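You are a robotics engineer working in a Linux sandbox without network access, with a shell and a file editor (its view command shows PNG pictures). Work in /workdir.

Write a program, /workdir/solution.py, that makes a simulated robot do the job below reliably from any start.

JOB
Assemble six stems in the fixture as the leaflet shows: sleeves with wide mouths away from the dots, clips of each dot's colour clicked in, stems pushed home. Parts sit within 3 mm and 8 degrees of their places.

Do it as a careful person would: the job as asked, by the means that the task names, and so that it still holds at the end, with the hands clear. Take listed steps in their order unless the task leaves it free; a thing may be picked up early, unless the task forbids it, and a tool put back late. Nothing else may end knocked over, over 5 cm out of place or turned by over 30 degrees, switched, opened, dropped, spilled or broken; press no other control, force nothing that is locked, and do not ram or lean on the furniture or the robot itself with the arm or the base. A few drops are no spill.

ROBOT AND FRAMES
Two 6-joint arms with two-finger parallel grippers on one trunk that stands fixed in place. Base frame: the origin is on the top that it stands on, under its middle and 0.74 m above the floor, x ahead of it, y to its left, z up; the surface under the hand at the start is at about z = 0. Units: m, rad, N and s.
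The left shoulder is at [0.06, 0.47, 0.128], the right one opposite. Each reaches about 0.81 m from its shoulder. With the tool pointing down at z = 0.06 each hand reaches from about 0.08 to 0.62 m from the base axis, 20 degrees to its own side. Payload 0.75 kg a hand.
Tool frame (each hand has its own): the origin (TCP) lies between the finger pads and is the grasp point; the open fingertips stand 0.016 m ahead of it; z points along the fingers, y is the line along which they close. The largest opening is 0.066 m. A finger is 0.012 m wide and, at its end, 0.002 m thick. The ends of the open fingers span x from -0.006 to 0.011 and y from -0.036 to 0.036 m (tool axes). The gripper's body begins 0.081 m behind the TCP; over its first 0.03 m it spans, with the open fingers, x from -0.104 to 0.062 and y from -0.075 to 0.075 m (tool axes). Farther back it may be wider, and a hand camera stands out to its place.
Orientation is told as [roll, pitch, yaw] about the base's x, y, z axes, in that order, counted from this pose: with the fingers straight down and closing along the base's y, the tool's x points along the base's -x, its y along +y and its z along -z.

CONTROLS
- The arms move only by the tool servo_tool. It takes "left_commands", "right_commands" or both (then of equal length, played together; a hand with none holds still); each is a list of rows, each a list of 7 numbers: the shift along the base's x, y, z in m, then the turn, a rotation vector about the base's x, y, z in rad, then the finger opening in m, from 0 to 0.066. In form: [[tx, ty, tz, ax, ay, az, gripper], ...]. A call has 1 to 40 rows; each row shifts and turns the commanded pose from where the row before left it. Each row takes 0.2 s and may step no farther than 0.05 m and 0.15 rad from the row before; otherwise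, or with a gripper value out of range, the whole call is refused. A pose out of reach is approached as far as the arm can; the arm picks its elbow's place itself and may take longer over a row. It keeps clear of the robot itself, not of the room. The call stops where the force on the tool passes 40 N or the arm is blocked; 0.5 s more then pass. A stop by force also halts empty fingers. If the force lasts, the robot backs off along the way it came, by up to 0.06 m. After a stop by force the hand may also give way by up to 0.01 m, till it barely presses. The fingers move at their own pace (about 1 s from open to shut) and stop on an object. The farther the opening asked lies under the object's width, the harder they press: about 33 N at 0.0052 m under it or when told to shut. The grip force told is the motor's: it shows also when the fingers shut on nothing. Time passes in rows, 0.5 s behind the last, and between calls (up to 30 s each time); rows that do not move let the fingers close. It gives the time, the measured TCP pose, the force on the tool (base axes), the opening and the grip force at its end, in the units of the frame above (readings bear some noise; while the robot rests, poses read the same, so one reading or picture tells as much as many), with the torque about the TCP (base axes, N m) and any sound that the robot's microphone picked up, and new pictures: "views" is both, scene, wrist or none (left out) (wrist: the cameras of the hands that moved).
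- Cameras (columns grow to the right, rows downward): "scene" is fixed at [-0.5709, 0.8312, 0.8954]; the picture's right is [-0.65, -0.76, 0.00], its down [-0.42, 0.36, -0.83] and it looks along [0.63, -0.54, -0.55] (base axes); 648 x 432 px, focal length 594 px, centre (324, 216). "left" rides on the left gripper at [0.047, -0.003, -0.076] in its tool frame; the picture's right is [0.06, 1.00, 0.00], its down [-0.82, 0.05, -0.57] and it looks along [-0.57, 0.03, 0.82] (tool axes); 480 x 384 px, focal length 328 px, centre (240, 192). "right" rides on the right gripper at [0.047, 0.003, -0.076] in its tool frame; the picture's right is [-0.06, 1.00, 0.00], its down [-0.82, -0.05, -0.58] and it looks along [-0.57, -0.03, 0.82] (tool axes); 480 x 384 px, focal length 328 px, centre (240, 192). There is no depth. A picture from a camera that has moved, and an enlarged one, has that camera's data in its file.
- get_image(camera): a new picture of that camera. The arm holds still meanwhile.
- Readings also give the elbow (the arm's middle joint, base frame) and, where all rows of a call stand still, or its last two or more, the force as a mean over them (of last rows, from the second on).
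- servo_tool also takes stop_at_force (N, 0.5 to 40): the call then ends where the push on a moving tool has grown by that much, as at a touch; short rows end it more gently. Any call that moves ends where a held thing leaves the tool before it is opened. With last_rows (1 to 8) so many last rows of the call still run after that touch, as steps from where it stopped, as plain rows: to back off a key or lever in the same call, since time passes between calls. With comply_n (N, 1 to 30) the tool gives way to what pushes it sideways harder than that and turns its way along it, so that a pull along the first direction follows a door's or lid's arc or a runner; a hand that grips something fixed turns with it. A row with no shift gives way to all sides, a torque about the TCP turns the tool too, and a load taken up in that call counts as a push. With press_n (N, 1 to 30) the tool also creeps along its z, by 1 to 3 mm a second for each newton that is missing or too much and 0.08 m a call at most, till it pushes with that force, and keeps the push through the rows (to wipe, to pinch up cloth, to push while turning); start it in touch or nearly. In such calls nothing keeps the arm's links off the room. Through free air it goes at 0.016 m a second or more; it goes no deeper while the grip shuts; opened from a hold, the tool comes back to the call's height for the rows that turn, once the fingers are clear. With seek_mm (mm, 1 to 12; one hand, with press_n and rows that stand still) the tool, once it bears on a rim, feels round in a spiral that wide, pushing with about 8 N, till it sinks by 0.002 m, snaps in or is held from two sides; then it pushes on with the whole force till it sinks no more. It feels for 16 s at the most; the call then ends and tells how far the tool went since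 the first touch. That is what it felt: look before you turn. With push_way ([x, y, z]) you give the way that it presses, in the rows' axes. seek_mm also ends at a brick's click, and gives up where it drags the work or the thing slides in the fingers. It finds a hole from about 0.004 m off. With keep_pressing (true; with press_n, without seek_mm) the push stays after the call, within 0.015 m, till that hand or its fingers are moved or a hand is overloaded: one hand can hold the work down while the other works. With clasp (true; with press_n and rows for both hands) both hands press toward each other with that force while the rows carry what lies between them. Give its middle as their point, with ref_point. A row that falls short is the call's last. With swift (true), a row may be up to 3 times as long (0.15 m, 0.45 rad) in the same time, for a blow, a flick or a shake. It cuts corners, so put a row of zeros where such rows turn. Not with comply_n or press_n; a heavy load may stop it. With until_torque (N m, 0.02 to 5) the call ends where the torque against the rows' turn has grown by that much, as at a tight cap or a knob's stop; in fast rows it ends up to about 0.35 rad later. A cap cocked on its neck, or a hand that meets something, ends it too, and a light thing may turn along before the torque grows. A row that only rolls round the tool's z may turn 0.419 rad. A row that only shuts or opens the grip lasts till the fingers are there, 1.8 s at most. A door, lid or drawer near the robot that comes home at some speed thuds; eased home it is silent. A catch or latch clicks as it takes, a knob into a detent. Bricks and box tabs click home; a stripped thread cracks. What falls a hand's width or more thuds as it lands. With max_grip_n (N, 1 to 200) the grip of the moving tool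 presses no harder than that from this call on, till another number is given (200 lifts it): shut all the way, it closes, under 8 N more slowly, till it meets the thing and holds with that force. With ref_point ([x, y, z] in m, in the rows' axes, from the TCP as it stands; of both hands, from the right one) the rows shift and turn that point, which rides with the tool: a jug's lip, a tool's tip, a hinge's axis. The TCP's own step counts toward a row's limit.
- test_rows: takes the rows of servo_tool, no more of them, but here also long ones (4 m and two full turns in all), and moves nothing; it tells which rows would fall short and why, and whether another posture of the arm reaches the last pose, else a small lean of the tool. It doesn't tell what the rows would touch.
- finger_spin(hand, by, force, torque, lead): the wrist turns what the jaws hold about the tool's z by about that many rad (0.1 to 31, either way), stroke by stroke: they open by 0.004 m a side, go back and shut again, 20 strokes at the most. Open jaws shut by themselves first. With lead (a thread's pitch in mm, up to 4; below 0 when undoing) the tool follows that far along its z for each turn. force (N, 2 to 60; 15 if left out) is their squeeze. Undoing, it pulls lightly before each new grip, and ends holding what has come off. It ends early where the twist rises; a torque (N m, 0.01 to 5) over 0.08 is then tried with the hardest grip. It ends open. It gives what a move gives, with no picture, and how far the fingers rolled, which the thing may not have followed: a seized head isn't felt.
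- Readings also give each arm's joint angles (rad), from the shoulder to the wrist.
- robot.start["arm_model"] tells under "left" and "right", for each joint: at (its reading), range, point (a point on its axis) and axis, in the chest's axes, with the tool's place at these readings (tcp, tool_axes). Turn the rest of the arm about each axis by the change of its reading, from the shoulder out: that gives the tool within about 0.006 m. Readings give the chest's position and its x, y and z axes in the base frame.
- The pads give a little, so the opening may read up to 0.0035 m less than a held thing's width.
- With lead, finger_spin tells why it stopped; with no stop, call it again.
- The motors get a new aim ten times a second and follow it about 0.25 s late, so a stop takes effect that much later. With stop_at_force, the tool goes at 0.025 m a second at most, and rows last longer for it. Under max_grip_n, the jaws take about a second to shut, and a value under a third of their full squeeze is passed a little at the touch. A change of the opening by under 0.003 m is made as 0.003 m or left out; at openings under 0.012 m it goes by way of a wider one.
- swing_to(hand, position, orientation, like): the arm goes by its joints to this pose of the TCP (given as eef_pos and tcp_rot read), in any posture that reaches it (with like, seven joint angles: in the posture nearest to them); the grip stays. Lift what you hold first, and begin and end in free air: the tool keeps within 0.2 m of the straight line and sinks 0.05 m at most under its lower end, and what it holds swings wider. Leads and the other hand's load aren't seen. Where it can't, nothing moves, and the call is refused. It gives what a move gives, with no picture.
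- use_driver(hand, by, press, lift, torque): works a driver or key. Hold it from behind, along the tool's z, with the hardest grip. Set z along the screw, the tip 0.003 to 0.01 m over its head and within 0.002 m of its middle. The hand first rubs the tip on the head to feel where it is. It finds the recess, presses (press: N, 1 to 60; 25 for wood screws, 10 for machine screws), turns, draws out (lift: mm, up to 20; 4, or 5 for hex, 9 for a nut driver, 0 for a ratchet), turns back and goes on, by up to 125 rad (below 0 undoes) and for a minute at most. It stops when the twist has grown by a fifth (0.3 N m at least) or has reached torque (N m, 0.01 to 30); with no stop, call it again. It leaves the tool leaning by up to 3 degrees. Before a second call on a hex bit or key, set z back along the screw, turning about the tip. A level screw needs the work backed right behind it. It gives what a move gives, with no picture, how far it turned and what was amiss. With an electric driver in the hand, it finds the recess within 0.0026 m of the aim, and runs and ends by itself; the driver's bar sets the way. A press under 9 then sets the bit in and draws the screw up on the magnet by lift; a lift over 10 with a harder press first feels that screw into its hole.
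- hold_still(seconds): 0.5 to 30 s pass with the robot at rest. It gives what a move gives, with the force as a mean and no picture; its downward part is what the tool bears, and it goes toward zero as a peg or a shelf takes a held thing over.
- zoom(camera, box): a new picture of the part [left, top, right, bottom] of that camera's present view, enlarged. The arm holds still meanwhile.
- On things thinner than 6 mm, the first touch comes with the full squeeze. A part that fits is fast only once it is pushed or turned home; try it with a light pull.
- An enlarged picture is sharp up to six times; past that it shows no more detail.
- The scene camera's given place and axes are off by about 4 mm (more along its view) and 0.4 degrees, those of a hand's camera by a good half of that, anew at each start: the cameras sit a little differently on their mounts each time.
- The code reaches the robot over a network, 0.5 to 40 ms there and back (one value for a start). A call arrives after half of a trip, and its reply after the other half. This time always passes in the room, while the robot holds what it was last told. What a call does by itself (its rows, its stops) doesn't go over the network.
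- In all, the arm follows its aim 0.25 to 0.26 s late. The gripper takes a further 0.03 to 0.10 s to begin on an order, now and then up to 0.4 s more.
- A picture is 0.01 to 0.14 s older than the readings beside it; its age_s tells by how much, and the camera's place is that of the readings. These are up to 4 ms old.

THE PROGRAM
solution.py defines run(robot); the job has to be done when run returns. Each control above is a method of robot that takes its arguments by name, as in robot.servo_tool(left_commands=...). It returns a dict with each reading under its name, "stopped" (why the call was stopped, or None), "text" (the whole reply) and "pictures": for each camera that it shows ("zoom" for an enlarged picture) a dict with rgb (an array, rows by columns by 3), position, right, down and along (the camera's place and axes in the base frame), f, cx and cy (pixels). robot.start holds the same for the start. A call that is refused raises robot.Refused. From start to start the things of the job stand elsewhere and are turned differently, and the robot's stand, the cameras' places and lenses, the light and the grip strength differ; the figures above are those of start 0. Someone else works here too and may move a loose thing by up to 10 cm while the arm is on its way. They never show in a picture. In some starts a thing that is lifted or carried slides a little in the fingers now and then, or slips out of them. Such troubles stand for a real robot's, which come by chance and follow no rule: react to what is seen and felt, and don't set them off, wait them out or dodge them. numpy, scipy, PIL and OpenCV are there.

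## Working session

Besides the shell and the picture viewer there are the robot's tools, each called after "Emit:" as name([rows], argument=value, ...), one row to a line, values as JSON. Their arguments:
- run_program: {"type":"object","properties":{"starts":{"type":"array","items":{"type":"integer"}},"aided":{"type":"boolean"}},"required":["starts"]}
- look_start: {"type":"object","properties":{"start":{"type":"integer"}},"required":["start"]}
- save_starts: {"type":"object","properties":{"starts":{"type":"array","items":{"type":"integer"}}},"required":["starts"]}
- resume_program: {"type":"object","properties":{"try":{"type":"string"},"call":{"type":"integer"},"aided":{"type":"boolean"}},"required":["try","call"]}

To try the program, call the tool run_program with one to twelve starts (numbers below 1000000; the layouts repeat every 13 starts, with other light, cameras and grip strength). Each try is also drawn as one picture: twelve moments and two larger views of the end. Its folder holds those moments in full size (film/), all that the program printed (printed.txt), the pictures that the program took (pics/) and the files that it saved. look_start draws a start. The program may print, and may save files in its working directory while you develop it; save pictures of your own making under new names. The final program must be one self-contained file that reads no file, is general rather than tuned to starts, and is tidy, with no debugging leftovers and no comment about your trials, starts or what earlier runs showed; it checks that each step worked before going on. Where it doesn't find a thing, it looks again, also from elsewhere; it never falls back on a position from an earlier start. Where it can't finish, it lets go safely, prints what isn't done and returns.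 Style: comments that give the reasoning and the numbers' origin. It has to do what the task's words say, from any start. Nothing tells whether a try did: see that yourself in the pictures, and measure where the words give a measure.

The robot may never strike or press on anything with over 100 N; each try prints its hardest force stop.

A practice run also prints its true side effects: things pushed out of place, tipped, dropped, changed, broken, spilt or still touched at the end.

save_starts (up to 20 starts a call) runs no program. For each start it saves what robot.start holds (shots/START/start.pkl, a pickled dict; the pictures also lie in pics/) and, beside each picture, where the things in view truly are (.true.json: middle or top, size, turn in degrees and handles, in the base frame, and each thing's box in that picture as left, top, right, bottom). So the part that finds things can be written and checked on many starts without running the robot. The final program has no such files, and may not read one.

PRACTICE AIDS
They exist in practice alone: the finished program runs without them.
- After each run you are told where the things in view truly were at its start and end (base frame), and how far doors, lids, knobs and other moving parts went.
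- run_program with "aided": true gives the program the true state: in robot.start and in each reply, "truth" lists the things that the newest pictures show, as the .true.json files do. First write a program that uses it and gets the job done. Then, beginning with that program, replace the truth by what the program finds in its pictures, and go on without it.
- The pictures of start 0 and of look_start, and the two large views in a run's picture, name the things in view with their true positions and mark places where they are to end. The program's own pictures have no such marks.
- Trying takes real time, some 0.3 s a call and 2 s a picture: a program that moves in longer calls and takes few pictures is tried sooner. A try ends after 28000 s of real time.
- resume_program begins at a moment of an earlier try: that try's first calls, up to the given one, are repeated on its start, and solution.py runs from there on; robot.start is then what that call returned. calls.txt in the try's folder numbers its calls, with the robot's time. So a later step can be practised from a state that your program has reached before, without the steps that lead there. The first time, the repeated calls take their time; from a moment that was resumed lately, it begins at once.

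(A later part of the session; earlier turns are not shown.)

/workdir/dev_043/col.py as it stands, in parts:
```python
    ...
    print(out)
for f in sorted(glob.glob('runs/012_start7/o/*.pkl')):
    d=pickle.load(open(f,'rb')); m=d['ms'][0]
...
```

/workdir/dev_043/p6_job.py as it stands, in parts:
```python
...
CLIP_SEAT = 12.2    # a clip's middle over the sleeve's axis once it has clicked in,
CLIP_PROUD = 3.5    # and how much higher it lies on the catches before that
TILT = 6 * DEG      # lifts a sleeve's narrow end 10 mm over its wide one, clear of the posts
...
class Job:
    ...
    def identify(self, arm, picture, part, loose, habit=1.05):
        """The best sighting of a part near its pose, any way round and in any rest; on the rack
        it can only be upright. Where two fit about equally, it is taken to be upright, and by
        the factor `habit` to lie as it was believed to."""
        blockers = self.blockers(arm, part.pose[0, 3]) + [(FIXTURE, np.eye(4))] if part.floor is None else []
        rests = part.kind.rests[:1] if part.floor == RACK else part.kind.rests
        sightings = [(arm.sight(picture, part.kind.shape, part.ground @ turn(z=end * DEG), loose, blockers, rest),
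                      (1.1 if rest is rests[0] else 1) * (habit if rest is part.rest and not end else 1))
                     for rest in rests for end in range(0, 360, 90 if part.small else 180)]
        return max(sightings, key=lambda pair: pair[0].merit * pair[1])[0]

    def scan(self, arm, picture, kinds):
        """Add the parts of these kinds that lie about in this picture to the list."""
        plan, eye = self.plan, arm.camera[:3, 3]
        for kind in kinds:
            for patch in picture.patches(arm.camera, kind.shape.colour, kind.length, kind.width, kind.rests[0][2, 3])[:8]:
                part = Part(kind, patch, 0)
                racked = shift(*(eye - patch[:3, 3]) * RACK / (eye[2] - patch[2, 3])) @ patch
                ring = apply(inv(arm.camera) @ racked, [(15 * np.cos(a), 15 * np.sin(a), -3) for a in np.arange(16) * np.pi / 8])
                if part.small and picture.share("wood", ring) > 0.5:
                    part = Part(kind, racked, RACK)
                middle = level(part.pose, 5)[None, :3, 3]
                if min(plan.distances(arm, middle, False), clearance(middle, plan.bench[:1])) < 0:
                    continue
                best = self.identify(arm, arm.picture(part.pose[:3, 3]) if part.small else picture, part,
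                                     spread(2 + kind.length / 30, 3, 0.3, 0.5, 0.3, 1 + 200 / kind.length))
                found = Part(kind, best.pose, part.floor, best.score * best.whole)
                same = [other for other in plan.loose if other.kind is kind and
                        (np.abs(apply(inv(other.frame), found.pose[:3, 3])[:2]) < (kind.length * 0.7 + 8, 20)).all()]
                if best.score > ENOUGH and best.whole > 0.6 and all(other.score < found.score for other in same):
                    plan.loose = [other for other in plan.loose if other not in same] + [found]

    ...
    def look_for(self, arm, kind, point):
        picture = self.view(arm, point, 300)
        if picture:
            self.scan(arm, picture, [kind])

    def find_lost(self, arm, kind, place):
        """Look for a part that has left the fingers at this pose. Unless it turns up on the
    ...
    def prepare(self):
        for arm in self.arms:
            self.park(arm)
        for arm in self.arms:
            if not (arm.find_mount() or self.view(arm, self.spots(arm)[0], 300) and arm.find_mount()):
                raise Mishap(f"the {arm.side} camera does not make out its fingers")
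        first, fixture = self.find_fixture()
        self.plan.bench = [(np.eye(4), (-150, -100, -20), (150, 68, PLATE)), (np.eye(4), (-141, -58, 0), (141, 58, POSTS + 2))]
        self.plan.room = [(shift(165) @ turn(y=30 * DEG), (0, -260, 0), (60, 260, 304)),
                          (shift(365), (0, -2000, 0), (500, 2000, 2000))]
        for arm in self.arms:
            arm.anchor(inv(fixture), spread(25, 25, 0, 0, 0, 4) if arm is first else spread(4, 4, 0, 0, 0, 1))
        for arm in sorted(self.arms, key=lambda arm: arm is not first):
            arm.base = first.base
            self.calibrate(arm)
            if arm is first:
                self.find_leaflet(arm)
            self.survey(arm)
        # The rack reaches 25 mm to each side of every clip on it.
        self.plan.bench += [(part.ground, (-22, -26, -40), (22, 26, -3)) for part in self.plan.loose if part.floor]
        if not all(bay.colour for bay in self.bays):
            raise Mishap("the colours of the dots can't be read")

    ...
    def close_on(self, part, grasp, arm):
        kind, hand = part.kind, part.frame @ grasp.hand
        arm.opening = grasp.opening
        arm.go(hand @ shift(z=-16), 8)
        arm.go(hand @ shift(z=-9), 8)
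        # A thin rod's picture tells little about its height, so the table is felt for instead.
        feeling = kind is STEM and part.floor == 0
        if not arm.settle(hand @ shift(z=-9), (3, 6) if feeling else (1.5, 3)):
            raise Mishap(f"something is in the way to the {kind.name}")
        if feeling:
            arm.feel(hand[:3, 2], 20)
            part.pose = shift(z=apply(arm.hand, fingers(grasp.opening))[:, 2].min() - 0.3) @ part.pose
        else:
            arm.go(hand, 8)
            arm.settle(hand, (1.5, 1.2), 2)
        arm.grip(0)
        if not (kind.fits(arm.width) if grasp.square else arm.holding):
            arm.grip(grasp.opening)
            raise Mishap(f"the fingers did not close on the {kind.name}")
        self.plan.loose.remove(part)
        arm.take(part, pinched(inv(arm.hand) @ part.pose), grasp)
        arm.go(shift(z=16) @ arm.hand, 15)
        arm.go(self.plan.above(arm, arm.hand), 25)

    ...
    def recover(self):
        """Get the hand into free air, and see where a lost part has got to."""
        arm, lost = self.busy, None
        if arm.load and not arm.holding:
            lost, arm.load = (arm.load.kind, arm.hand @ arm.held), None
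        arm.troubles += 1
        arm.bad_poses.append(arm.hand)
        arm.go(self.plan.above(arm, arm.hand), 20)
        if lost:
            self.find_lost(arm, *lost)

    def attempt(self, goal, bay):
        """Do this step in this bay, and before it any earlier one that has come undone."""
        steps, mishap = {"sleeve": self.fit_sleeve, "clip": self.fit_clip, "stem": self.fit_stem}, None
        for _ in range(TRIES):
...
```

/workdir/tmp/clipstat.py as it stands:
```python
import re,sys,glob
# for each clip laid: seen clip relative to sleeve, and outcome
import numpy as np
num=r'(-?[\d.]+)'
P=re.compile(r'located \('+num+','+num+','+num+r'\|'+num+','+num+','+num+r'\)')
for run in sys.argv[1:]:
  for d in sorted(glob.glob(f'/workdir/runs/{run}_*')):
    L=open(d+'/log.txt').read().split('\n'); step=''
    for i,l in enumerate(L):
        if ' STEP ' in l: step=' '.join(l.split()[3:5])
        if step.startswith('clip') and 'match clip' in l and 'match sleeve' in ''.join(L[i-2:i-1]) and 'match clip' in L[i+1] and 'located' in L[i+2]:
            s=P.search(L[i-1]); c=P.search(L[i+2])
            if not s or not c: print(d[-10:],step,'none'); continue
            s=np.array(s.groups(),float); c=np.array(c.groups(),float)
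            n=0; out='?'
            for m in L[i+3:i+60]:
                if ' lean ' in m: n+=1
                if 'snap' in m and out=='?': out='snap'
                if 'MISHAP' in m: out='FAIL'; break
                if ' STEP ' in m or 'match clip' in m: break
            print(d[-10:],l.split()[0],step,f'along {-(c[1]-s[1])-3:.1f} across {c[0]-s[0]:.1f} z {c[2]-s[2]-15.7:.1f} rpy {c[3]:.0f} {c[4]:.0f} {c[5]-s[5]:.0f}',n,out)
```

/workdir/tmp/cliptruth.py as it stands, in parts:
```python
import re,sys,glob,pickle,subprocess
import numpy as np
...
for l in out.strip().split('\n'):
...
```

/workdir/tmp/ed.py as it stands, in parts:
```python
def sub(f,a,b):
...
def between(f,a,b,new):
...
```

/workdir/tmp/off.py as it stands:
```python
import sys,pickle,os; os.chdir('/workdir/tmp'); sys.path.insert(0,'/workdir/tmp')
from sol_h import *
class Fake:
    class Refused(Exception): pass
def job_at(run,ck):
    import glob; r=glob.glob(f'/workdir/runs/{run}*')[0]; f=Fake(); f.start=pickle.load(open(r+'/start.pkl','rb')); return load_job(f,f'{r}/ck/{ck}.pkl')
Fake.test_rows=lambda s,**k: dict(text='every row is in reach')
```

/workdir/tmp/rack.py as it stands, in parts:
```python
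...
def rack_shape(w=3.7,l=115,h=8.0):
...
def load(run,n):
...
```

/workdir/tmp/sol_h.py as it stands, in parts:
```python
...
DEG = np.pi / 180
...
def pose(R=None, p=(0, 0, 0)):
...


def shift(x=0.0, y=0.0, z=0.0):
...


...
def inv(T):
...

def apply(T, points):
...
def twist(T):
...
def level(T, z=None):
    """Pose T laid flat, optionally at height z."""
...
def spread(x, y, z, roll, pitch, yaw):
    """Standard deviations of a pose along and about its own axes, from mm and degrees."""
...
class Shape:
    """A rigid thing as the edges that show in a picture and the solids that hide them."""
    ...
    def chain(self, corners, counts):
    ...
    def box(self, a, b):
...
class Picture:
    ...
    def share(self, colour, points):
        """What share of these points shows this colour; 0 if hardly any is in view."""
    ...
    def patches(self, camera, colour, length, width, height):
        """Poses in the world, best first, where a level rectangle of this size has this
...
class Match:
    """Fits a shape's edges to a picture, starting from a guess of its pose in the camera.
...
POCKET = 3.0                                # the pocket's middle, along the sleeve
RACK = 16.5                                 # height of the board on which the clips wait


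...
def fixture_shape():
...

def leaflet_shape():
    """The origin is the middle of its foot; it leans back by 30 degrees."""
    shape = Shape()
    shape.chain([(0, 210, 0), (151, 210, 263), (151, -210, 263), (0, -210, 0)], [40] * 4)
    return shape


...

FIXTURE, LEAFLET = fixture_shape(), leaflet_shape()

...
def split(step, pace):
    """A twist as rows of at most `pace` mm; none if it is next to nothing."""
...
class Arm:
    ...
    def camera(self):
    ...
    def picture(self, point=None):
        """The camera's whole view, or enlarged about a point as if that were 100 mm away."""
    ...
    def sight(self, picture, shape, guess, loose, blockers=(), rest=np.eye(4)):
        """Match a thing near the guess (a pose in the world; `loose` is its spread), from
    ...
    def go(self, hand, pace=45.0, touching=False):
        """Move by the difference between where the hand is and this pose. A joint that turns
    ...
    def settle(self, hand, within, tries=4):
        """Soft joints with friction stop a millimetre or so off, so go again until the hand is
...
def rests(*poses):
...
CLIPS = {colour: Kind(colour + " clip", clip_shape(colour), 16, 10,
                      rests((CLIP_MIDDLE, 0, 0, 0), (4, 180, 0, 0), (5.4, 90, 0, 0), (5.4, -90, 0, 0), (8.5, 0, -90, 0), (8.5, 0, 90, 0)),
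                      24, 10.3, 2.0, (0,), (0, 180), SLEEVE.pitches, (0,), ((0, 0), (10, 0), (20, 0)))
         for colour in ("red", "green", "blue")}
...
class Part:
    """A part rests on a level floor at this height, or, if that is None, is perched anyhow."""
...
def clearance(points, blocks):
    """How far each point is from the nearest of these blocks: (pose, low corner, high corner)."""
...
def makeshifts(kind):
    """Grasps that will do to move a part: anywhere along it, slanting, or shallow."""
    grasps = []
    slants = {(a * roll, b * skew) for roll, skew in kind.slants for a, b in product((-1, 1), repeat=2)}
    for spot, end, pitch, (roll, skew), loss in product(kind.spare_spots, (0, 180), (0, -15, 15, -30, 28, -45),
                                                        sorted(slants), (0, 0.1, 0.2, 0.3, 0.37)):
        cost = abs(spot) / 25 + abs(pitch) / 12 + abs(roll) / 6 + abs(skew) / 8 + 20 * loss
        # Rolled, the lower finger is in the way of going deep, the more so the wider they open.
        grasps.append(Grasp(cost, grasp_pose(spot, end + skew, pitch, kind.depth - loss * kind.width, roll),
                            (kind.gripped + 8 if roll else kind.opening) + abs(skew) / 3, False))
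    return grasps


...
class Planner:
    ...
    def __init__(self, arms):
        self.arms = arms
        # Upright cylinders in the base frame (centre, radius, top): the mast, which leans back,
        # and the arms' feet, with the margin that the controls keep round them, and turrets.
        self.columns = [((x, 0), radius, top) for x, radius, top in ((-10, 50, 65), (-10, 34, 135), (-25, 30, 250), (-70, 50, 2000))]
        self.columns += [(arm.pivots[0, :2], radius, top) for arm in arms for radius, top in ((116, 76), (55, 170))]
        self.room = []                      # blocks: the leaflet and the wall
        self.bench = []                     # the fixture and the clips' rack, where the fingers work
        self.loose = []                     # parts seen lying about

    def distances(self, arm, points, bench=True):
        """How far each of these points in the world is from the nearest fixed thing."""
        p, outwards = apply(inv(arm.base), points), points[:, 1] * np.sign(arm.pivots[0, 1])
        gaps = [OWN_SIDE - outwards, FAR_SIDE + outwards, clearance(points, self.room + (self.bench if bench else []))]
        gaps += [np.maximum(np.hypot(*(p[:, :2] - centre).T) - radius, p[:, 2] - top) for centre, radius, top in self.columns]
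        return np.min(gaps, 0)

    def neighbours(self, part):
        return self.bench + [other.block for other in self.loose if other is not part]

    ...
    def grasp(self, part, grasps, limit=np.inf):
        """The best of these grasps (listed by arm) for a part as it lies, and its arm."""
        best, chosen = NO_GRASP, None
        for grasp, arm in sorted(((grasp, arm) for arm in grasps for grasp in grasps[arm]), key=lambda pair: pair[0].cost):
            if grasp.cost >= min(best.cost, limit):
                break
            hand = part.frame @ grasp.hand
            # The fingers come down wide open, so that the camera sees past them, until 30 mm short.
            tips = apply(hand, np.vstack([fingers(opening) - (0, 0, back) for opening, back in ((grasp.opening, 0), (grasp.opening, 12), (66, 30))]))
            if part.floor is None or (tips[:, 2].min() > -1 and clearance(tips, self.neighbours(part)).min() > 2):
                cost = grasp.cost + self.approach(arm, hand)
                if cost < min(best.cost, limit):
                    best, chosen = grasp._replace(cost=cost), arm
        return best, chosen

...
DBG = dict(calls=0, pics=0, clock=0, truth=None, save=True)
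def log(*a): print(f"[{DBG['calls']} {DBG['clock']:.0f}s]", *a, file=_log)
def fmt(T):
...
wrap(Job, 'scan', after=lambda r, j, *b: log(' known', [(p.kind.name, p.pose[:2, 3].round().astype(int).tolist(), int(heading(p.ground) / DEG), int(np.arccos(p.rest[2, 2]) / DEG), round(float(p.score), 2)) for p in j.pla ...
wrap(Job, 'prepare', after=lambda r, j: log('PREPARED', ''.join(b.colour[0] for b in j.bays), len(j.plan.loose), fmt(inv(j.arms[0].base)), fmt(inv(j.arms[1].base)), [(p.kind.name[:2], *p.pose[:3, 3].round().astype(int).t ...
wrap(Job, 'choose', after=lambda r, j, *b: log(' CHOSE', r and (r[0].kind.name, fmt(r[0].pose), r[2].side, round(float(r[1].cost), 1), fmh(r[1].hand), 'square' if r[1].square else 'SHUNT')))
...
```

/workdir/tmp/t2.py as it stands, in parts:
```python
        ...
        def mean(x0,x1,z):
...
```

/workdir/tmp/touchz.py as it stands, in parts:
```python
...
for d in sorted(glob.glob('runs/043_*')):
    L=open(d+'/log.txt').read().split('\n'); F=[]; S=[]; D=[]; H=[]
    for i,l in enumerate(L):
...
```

View /workdir/tmp/a.png

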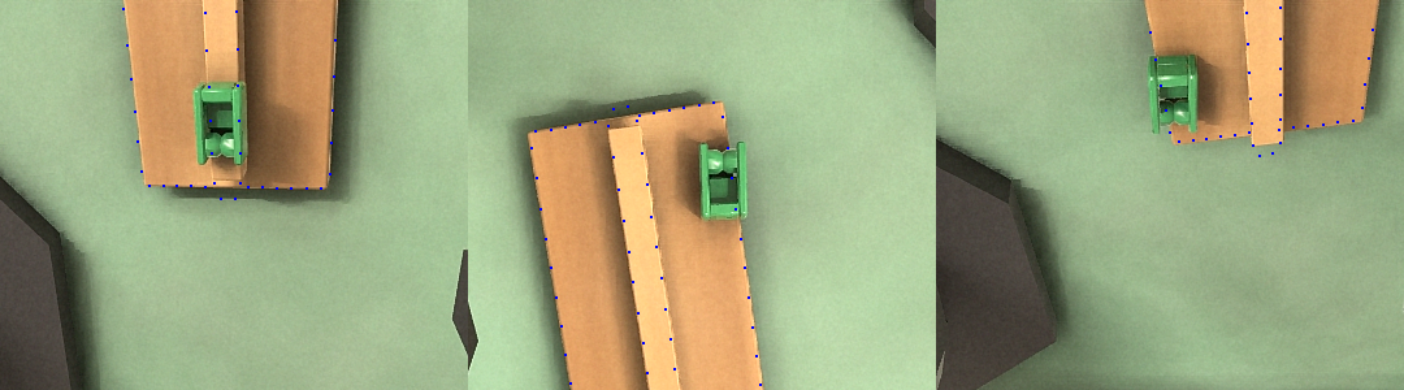

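```bash
cd /workdir/tmp; cat > rack2.py <<'E'
from rack import *
DBG['save']=False
S=rack_shape(4,110)
for r in sorted(glob.glob('/workdir/runs/043_*')):
    run=r.split('/')[-1]; out=[]
    end=int([l for l in open(r+'/log.txt') if 'PREPARED' in l][0].split()[0][1:])
    for f in sorted(glob.glob(r+'/o/*.pkl'),key=lambda f:int(os.path.basename(f)[:-4])):
        n=int(os.path.basename(f)[:-4])
        if n>end: break
        p,d=load(run,n)
        if p.f>345 or n<10 or any(m['name'] in('fix','leaf') for m in d['ms']): continue
        cam=d['arm']['hand']@d['arm']['mount']; eye=cam[:3,3]
        clips=[q for c in CLIPS for q in p.patches(cam,c,16,10,3.5)[:8]]
        W=p.patches(cam,'wood',230,50,8)
        res=[]
        for w in W[:1]:
            m=Match(p,S,inv(cam)@level(w,0),np.diag(spread(15,4,1,.3,.3,2)**2)); R=cam@m.pose
            ys=[]
            for q in clips:
                T=shift(*(eye-q[:3,3])*16.5/(eye[2]-q[2,3]))@q; L=inv(R)@T
                if abs(L[0,3])<125 and abs(L[1,3])<30: ys.append(f'{L[0,3]:.0f}/{L[1,3]:.1f}')
            res.append(f's{m.score:.2f} w{m.whole:.2f} {fmt(level(R))} '+' '.join(ys))
        if clips or res: print(run[-3:],n,len(clips),len(W),*res)
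E
python3 rack2.py | cut -c1-150
```

```text
113 18 11 1 s0.76 w1.00 (-120.5,-275.1,-2.5|0.0,0.0,87.1) 95/-0.8 58/-0.9 -93/0.1 -56/0.1 -19/-0.3 19/0.2
113 30 4 1 s0.73 w0.55 (-116.5,-274.1,-0.2|0.0,0.0,87.3) -89/-0.8 -52/-0.9 -13/-1.0
113 37 5 3 s0.72 w0.74 (-113.5,-268.9,-0.4|0.0,0.0,86.9) 56/-0.6 -93/0.0 -56/-1.5 19/-0.5 -19/0.5
113 44 5 5 s0.75 w0.57 (-114.0,-266.3,-0.5|0.0,0.0,86.7) 56/-0.6 93/0.6 18/0.3
113 58 1 0
113 62 0 1 s0.12 w0.45 (58.4,619.9,0.1|0.0,0.0,165.8) 
113 64 0 1 s0.29 w0.44 (-5.9,618.0,0.1|0.0,0.0,0.4) 
113 68 0 3 s0.38 w0.68 (-572.9,576.3,-0.4|0.0,0.0,11.9) 
113 70 2 2 s0.21 w1.00 (-525.4,19.1,-0.4|0.0,0.0,25.0) 
114 18 9 1 s0.79 w0.61 (-195.5,-303.4,-0.1|0.0,0.0,100.1) 96/-0.1 58/-0.5 -18/-0.3 19/0.2
114 28 3 0
114 34 4 1 s0.72 w0.66 (-193.8,-301.3,-0.3|0.0,0.0,100.2) 57/0.5 94/-0.5 19/-0.2 -18/-0.9
114 51 1 0
114 57 0 2 s0.51 w0.61 (-118.0,702.2,-0.0|0.0,0.0,88.7) 
114 59 0 4 s0.26 w1.00 (-532.1,373.9,0.4|0.0,0.0,6.6) 
114 61 2 3 s0.69 w1.00 (-443.9,184.2,-0.9|0.0,0.0,90.3) 
115 18 11 1 s0.79 w1.00 (-113.4,-318.9,-0.9|0.0,0.0,90.9) 94/-0.4 58/0.1 -93/-1.3 -55/0.0 -18/-0.6 19/-1.1
115 26 3 0
115 33 3 1 s0.76 w0.46 (-114.9,-323.8,-0.1|0.0,0.0,90.8) -89/-0.7 -51/-1.2
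115 39 4 2 s0.21 w1.00 (-527.3,-202.7,-0.1|0.0,0.0,0.9) 
115 44 5 3 s0.23 w0.82 (-528.1,-153.2,0.0|0.0,0.0,1.1) 
115 57 1 0
115 67 0 3 s0.61 w1.00 (-438.8,321.1,-0.9|0.0,0.0,90.4) 
115 69 2 1 s0.65 w1.00 (-466.4,184.6,1.2|0.0,0.0,90.7) 
116 18 11 1 s0.46 w0.93 (-219.4,-234.4,1.2|0.0,0.0,105.4) 97/4.4 60/3.5 -92/-0.7 -54/0.4 22/2.4 -15/1.7
116 26 3 0
116 30 4 1 s0.68 w0.72 (-225.0,-239.0,-0.1|0.0,0.0,107.0) -50/-0.5 -87/-0.4 -12/-0.7 27/-0.7
116 45 4 1 s0.26 w0.99 (-554.9,-7.8,-0.2|0.0,0.0,161.8) 
116 58 1 0
116 68 0 3 s0.40 w0.64 (-580.4,570.7,-0.7|0.0,0.0,8.1) 
116 70 2 2 s0.16 w1.00 (-527.3,21.6,-0.3|0.0,0.0,24.8) 
117 18 11 1 s0.80 w1.00 (-117.1,-262.2,0.7|0.0,0.0,87.0) 58/-0.5 97/-0.3 -92/-1.1 -55/-1.0 21/-1.4 -17/-0.8
117 30 4 0
117 36 6 1 s0.71 w0.73 (-114.7,-261.3,-1.5|0.0,0.0,86.8) 58/0.2 94/3.1 -55/0.1 -93/0.2 -17/0.2 20/-1.1
117 44 6 2 s0.75 w0.65 (-113.6,-258.8,-0.5|0.0,0.0,86.8) 55/-0.1 94/0.3 18/-0.4 -19/-0.7
117 59 1 0
117 68 0 1 s0.53 w1.00 (-484.7,299.6,-0.1|0.0,0.0,90.4) 
117 70 2 0
118 18 12 1 s0.80 w1.00 (-129.0,-282.1,-1.6|0.0,0.0,87.7) 95/-0.2 56/0.1 -94/-0.4 -56/-0.7 -18/-0.7 20/0.5
118 30 6 1 s0.78 w0.62 (-128.0,-286.7,-0.2|0.0,0.0,87.9) -89/-1.3 -52/0.1 -13/-0.3 25/-0.8
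118 37 5 1 s0.76 w0.65 (-127.4,-279.8,-1.1|0.0,0.0,87.7) 58/-0.7 96/0.1 -55/-1.6 -18/-0.0 20/-0.4
118 44 5 2 s0.81 w0.54 (-126.5,-279.3,-0.2|0.0,0.0,87.8) 57/-0.4 95/-0.9 19/-0.1
118 58 1 0
118 68 0 4 s0.43 w0.67 (-565.3,568.2,-0.9|0.0,0.0,10.8) 
118 70 2 2 s0.59 w0.99 (-456.1,184.0,0.9|0.0,0.0,90.4) 
119 18 10 1 s0.80 w0.99 (-108.1,-294.8,-0.7|0.0,0.0,89.1) 95/-0.4 56/-0.3 -56/-0.2 -93/-1.2 20/-0.9 -19/-0.4
119 26 3 0
119 30 3 0
119 35 4 1 s0.80 w0.57 (-107.2,-296.7,-0.3|0.0,0.0,89.2) 57/-0.5 95/-0.8 19/-0.5
119 40 5 0
119 53 1 0
119 59 0 1 s0.31 w0.55 (-89.0,615.9,0.0|0.0,0.0,0.1) 
119 63 0 3 s0.43 w0.59 (-534.6,567.0,-0.5|0.0,0.0,10.8) 
119 65 2 2 s0.54 w1.00 (-460.7,110.4,0.8|0.0,0.0,90.6) 
120 18 9 1 s0.78 w0.57 (-218.2,-291.4,-1.0|0.0,0.0,110.1) 96/0.1 58/0.3 19/0.6 -19/-1.0
120 28 3 0
120 39 3 0
120 51 1 0
120 61 0 3 s0.43 w0.67 (-575.4,570.0,-0.6|0.0,0.0,11.2) 
120 63 2 2 s0.72 w0.87 (-443.8,184.1,-0.7|0.0,0.0,90.3) 
121 18 8 1 s0.83 w0.64 (-140.8,-279.3,-0.4|0.0,0.0,87.3) 96/-0.3 58/-0.3 20/-0.2 -18/-0.2
121 24 3 0
121 28 2 0
121 32 6 1 s0.82 w0.73 (-136.6,-277.6,-0.2|0.0,0.0,87.2) 57/-0.8 95/-0.2 -53/1.0 20/-0.4 -18/-0.3
121 39 4 2 s0.36 w0.76 (-524.4,-9.8,-0.2|0.0,0.0,161.6) 
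121 51 2 0
121 60 0 2 s0.66 w1.00 (-449.2,318.8,-0.6|0.0,0.0,90.2) 
121 62 2 1 s0.54 w1.00 (-458.6,105.9,0.6|0.0,0.0,90.6) 
122 18 11 1 s0.78 w1.00 (-144.2,-258.6,-0.6|0.0,0.0,79.9) 96/-0.3 57/-1.4 -94/-0.3 -56/-0.9 -18/0.1 19/-1.1
122 26 3 0
122 30 2 0
122 35 7 1 s0.72 w0.89 (-142.3,-260.8,0.1|0.0,0.0,79.8) 57/0.8 96/0.0 -56/-0.6 -94/0.1 -18/0.4 20/-0.3
122 43 4 0
122 55 2 0
122 65 0 3 s0.59 w0.86 (-460.6,239.5,0.6|0.0,0.0,90.3) 
122 67 3 0
123 18 11 1 s0.79 w0.96 (-101.8,-250.5,-0.9|0.0,0.0,91.6) 95/-0.4 57/-1.2 -94/-0.8 -55/-0.7 -19/-1.0 19/-1.2
123 26 4 0
123 30 4 0
123 35 5 1 s0.75 w0.75 (-101.3,-249.3,-0.4|0.0,0.0,91.5) 58/-0.4 95/0.4 -18/-0.1 20/-0.4
123 41 8 2 s0.28 w0.84 (-441.5,78.6,-0.6|0.0,0.0,90.2) 
123 57 1 0
123 67 0 3 s0.54 w1.00 (-460.0,305.4,0.9|0.0,0.0,89.6) 
123 69 3 0
125 18 12 1 s0.83 w1.00 (-105.2,-298.4,-0.4|0.0,0.0,92.9) 95/0.1 57/-1.2 -94/-1.2 -56/-1.3 -18/-1.2 20/-1.5
125 26 3 0
125 30 9 1 s0.85 w1.00 (-99.8,-292.6,0.0|0.0,0.0,92.9) 58/-0.5 95/-0.5 -95/-0.1 -57/-0.2 20/-0.4 -18/-0.8
125 39 4 2 s0.80 w0.60 (-103.1,-300.8,-0.0|0.0,0.0,93.0) 95/-0.6 57/-0.3 20/-0.1
125 44 5 5 s0.27 w0.75 (-533.2,105.5,-0.1|0.0,0.0,165.5) 
125 57 1 0
125 61 0 1 s0.25 w0.49 (129.3,621.0,-0.3|0.0,0.0,1.0) 
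125 67 0 3 s0.48 w0.66 (-532.6,567.8,-0.4|0.0,0.0,10.1) 
125 69 2 2 s0.56 w1.00 (-451.6,104.7,1.0|0.0,0.0,91.0) 
```

```bash
cd /workdir; python3 - <<'E'
import sys; sys.path.insert(0,'/workdir/tmp')
from ed import *
sub(3, "RACK = 16.5                                 # height of the board on which the clips wait\n",
       "BOARD, RAIL = 8.5, 16.5                     # the rack: a board, and on it the rail where the clips wait\n")
sub(3, "def leaflet_shape():", '''def rack_shape():
    shape = Shape()
    for x, y, z in ((115, 25, BOARD - 0.5), (110, 4, RAIL - 0.5)):
        shape.box((-x, -y, -20), (x, y, z))
        shape.chain([(-x, -y, z), (x, -y, z), (x, y, z), (-x, y, z)], [30, y // 2 + 1] * 2)
    return shape


def leaflet_shape():''')
sub(3, "FIXTURE, LEAFLET = fixture_shape(), leaflet_shape()", "FIXTURE, RACK, LEAFLET = fixture_shape(), rack_shape(), leaflet_shape()")

sub(5, "        self.bench = []                     # the fixture and the clips' rack, where the fingers work\n",
       "        self.bench, self.rack = [], []      # the fixture and the clips' rack, where the fingers work\n")
sub(5, "self.room + (self.bench if bench else [])", "self.room + (self.bench + self.rack if bench else [])")
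sub(5, "return self.bench + [other.block", "return self.bench + self.rack + [other.block")
sub(5, "(tips[:, 2].min() > -1 and clearance(tips, self.neighbours(part)).min() > 2)", "(tips[:, 2].min() > part.floor - 1 and clearance(tips, self.neighbours(part)).min() > 1.8)")
sub(5, "SLEEVE.pitches, (0,), ((0, 0), (10, 0), (20, 0)))", "SLEEVE.pitches, (0,), ((0, 0), (10, 0), (20, 0), (0, 90)))")
sub(5, "        cost = abs(spot) / 25 + abs(pitch) / 12 + abs(roll) / 6 + abs(skew) / 8 + 20 * loss\n",
       "        # Slanting pads lever a clip about more readily than a long part.\n"
       "        cost = abs(spot) / 25 + abs(pitch) / 12 + abs(roll) / (3 if kind.length < 30 else 6) + abs(skew) / 8 + 20 * loss\n")
sub(5, "kind.opening) + abs(skew) / 3, False))", "kind.opening) + min(abs(skew) / 3, 9), False))")

sub(6, "CLIP_PROUD = 3.5    # and how much", "CLIP_PROUD = 1.2    # and how much")
sub(6, "on the rack\n        it can only be upright", "on the rail\n        it can only be upright")
sub(6, "if part.floor == RACK else", "if part.floor == RAIL else")
between(6, "    def scan(self, arm, picture, kinds):", "                middle = level(part.pose, 5)", '''    def see_rack(self, arm, picture, point):
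        """The rack's pose, if it shows clearly under this point. It is light and may get shoved."""
        for patch in picture.patches(arm.camera, "wood", 230, 50, BOARD):
            if (np.abs(apply(inv(patch), point)[:2]) < (140, 45)).all():
                rack = arm.sight(picture, RACK, level(patch, 0), spread(15, 4, 0, 0, 0, 2))
                if rack.score > 0.6:
                    self.plan.rack = [(rack.pose, *box) for box in RACK.boxes]
                    return rack.pose
        return None

    def clip_at(self, arm, picture, kind, patch):
        """The clip that shows as this patch. Its size tells little of its height, so it lies
        where the line of sight meets the rail, the board or the table."""
        eye = arm.camera[:3, 3]
        rail, board, table = (Part(kind, shift(*(eye - patch[:3, 3]) * floor / (eye[2] - patch[2, 3])) @ patch, floor)
                              for floor in (RAIL, BOARD, 0))
        ring = [(15 * np.cos(a), 15 * np.sin(a), -3) for a in np.arange(16) * np.pi / 8]
        wood = picture.share("wood", apply(inv(arm.camera) @ rail.pose, ring))
        rack = self.see_rack(arm, picture, rail.pose[:3, 3]) if wood else None
        if rack is None:
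            return rail if wood > 0.5 else table
        return next((part for part, outline in ((rail, (112, 5.5)), (board, (116, 26)))
                     if (np.abs((inv(rack) @ part.pose)[:2, 3]) < outline).all()), table)

    def scan(self, arm, picture, kinds):
        """Add the parts of these kinds that lie about in this picture to the list."""
        plan = self.plan
        for kind in kinds:
            for patch in picture.patches(arm.camera, kind.shape.colour, kind.length, kind.width, kind.rests[0][2, 3])[:8]:
                part = Part(kind, patch, 0)
                if part.small:
                    part = self.clip_at(arm, picture, kind, patch)
''')
sub(6, '''        # The rack reaches 25 mm to each side of every clip on it.
        self.plan.bench += [(part.ground, (-22, -26, -40), (22, 26, -3)) for part in self.plan.loose if part.floor]
''', '')
sub(6, "        arm.opening = grasp.opening\n        arm.go(hand @ shift(z=-16), 8)", "        part.score = 0          # it may get shoved now, so any later sighting of it is better\n        arm.opening = grasp.opening\n        arm.go(hand @ shift(z=-16), 8)")
sub(6, "arm.settle(hand, (1.5, 1.2), 2)", "arm.settle(hand, (1.5, 1.2), 3)")
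sub(6, '''        if lost:
            self.find_lost(arm, *lost)
''', '''        if lost:
            self.find_lost(arm, *lost)
        for part in list(self.plan.loose):
            if part.floor and not part.score and not arm.load:      # it may have fallen off the rail
                self.look_for(arm, part.kind, part.pose[:3, 3])
''')
E
grep -n "def fit_clip" -A62 dev/p6_job.py | head -5; cat tmp/ed.py
```

```text
460:    def fit_clip(self, bay):
461-        kind = CLIPS[bay.colour]
462-        arm = self.fetch(kind, [shift(z=z) @ bay.pocket for z in (0, 20)])
463-        self.resee_sleeve(arm, self.bring(arm, bay.pocket, bay, 32), bay, spread(0.7, 0.7, 0.3, 1.5, 0.3, 0.5))
464-        arm.sounds = ""
def sub(f,a,b):
    f='/workdir/dev/'+{1:'p1_geom',2:'p2_vision',3:'p3_shapes',4:'p4_arm',5:'p5_plan',6:'p6_job'}.get(f,f)+'.py'
    s=open(f).read(); assert s.count(a)==1,(f,a,s.count(a)); open(f,'w').write(s.replace(a,b))
def between(f,a,b,new):
    f='/workdir/dev/'+{1:'p1_geom',2:'p2_vision',3:'p3_shapes',4:'p4_arm',5:'p5_plan',6:'p6_job'}.get(f,f)+'.py'
    s=open(f).read(); assert s.count(a)==1,(f,a,s.count(a)); i=s.index(a); j=s.index(b,i) if b else len(s); open(f,'w').write(s[:i]+new+s[j:])
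```

```bash
cd /workdir/tmp; cat > clipz.py <<'E'
from rack import *
import subprocess
DBG['save']=False
out=subprocess.run(['python3','tmp/cliptruth.py','043','042'],capture_output=True,text=True,cwd='/workdir').stdout
R=[]
for l in out.strip().split('\n'):
    w=l.split(); run=('043_' if w[0][0]=='3' else '042_')+w[0].split('_')[1]; n=int(w[1][1:])
    p,d=load(run,n); sl=[m for m in d['ms'] if m['name']=='sleeve'][-1]; cl=[m for m in d['ms'] if m['name']=='clip'][0]
    if cl['colour'] is None: continue
    g=sl['pose']@shift(3,0,13.4); res=[]
    for sz in (0.3,1.0):
        m=Match(p,CLIPS[cl['colour']].shape,g,np.diag(spread(2,1.5,sz,6,6,6)**2)); t=twist(inv(g)@m.pose); t[3:]/=DEG; res.append(np.r_[t,m.score])
    ok='snap' in l and ('z 56' in l or 'none' in l)
    if ok: R.append(res)
    else: print(w[0][-3:],n,w[15],res[0].round(1),res[1].round(1),l.split('|')[1])
R=np.array(R); print(len(R)); print('mean',R.mean(0)); print('std',R.std(0)); print('max',np.abs(R).max(0))
E
python3 clipz.py | cut -c1-200
```

```text
115 138 ? [-2.6  1.2  0.1  0.6 -3.2 -6.7  0.7] [-2.3  0.5  0.6 -2.3 -3.  -1.8  0.7]  true along -1 across 1 z 58 yaw -2.0 tilt 10
115 152 FAIL [-0.2  0.3  0.1 -2.1  2.7 -1.4  0.8] [ 0.   0.2  0.6 -2.   2.4 -1.5  0.8]  true along -1 across 0 z 56 yaw -2.0 tilt 0
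115 180 ? [-5.   1.4  0.1  1.8  1.6 -8.6  0.8] [-4.   1.4  1.1  1.8  1.1 -8.5  0.8]  true along -3 across 1 z 57 yaw -9.0 tilt 16
115 195 FAIL [-4.2  1.5  0.1  0.2 -0.3 -8.1  0.8] [-3.5  1.4  1.  -0.2 -0.7 -8.1  0.8]  true along -3 across 2 z 57 yaw -9.0 tilt 16
115 220 ? [ 2.1 -1.2  0.1 -2.6 -7.5 -9.   0.7] [ 1.4 -1.3  0.6 -3.6 -7.1 -8.5  0.7]  none 16
115 233 FAIL [ 1.9 -0.4  0.1  8.3 -5.8 -5.1  0.8] [ 1.3 -0.5  0.8  8.3 -5.9 -5.1  0.8]  none 16
116 508 FAIL [-0.   0.6  0.1 12.7  0.6  0.4  0.6] [ 0.5  0.5  0.7 12.4  0.4  0.4  0.6]  none 16
119 370 snap [-1.7  0.6  0.  -1.6  4.4 -1.1  0.7] [-1.4  0.6  0.8 -1.5  2.1 -0.9  0.7]  true along -1 across 0 z 58 yaw -1.0 tilt 10
122 483 FAIL [-0.2 -0.1  0.   8.8 -3.  -1.3  0.6] [ 0.  -0.2  0.2  8.4 -2.8 -1.6  0.7]  true along 1 across -1 z 56 yaw -2.0 tilt 0
107 403 FAIL [-3.2  1.4  0.   0.2  0.3 -8.8  0.8] [-3.1  1.5  0.4  0.2  0.4 -8.7  0.8]  true along -4 across 1 z 57 yaw -8.0 tilt 16
107 431 ? [ 1.9  1.   0.   0.4 -2.3  8.4  0.7] [ 1.7  1.   0.4  0.4 -2.4  8.4  0.7]  true along 3 across 1 z 57 yaw 8.0 tilt 16
107 444 FAIL [-0.5  0.   0.  -2.6  1.2 -3.1  0.8] [-0.6  0.   0.1 -2.6  1.1 -3.1  0.8]  true along 0 across 0 z 56 yaw -3.0 tilt 0
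107 521 ? [-0.9  0.5  0.  -3.5 -2.7 -2.4  0.7] [-1.   0.5  0.2 -3.7 -2.7 -2.2  0.7]  true along 0 across 3 z 57 yaw -1.0 tilt 31
107 536 FAIL [-1.1  1.  -0.  -1.9  2.3 -1.2  0.7] [-1.1  1.  -0.1 -1.9  2.3 -1.1  0.7]  true along 0 across 4 z 57 yaw 0.0 tilt 48
107 746 ? [ 1.5  0.8 -0.  -3.1 -1.3  7.8  0.7] [ 1.5  0.8 -0.3 -3.  -1.2  7.9  0.7]  true along 2 across 1 z 57 yaw 8.0 tilt 15
107 760 FAIL [ 1.2  1.  -0.  -1.   2.2  6.9  0.8] [ 1.2  1.1 -0.1 -1.2  2.2  7.1  0.8]  none 16
105
mean [[-0.13  0.24  0.03  0.61  0.67 -0.32  0.74]
 [-0.02  0.25  0.29  0.71  0.76 -0.36  0.75]]
std [[0.34 0.4  0.04 2.86 3.68 1.34 0.05]
 [0.4  0.4  0.36 2.89 3.88 1.39 0.04]]
max [[ 1.09  1.98  0.12 10.86 14.03  6.04  0.82]
 [ 1.12  1.99  1.4  10.87 14.16  5.94  0.82]]
```

```bash
cd /workdir && ls dev tmp | head -100 && wc -l dev/p*.py && cat dev/mk.sh
```

```text
dev:
col.py
err0.py
err1.py
fing0.py
fingfit.py
fixfit.py
fk0.py
hooks.py
kin0.py
lag.py
leaf.py
mk.sh
p1_geom.py
p2_vision.py
p3_shapes.py
p4_arm.py
p5_plan.py
p6_job.py
parts.py
raw.py
rematch.py
shapefit.py
stiff.py
t_body.py
t_clip.py
t_find.py
t_fix.py
t_lay.py
t_mast.py
t_mast2.py
t_plan.py
t_room.py
t_tip.py
vis0.py
x1.py
x10.py
x11.py
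x12.py
x13.py
x14.py
x2.py
x3.py
x4.py
x5.py
x6.py
x7.py
x8.py
x9.py

tmp:
a.png
axis.py
b.png
balk.pkl
balk.py
balk2.py
balk3.py
balk4.py
ck
cl.pkl
clipstat.py
cliptruth.py
clipz.py
crop.py
d.py
dots0.py
e1.py
e2.py
e3.py
e4.py
e5.py
ed.py
err.pkl
feel.py
fix.pkl
fl.pkl
g.py
grid.py
jq.py
lay.py
lay_new.txt
lay_old.txt
leaf.png
leafa0.png
leafa1.png
leafa2.png
leafa3.png
leafa4.png
leafa5.png
leafb.png
leafb0.png
leafb1.png
leafb2.png
leafb3.png
lib0.py
log.txt
m0.png
m12.png
m6.png
   171 dev/p1_geom.py
   250 dev/p2_vision.py
   162 dev/p3_shapes.py
   361 dev/p4_arm.py
   318 dev/p5_plan.py
   642 dev/p6_job.py
    69 dev/parts.py
  1973 total
#!/bin/bash
cd /workdir; cat dev/p1_geom.py dev/p2_vision.py dev/p3_shapes.py dev/p4_arm.py dev/p5_plan.py dev/p6_job.py $(for f in "$@"; do echo dev/$f.py; done) > solution.py; python3 -m py_compile solution.py
```

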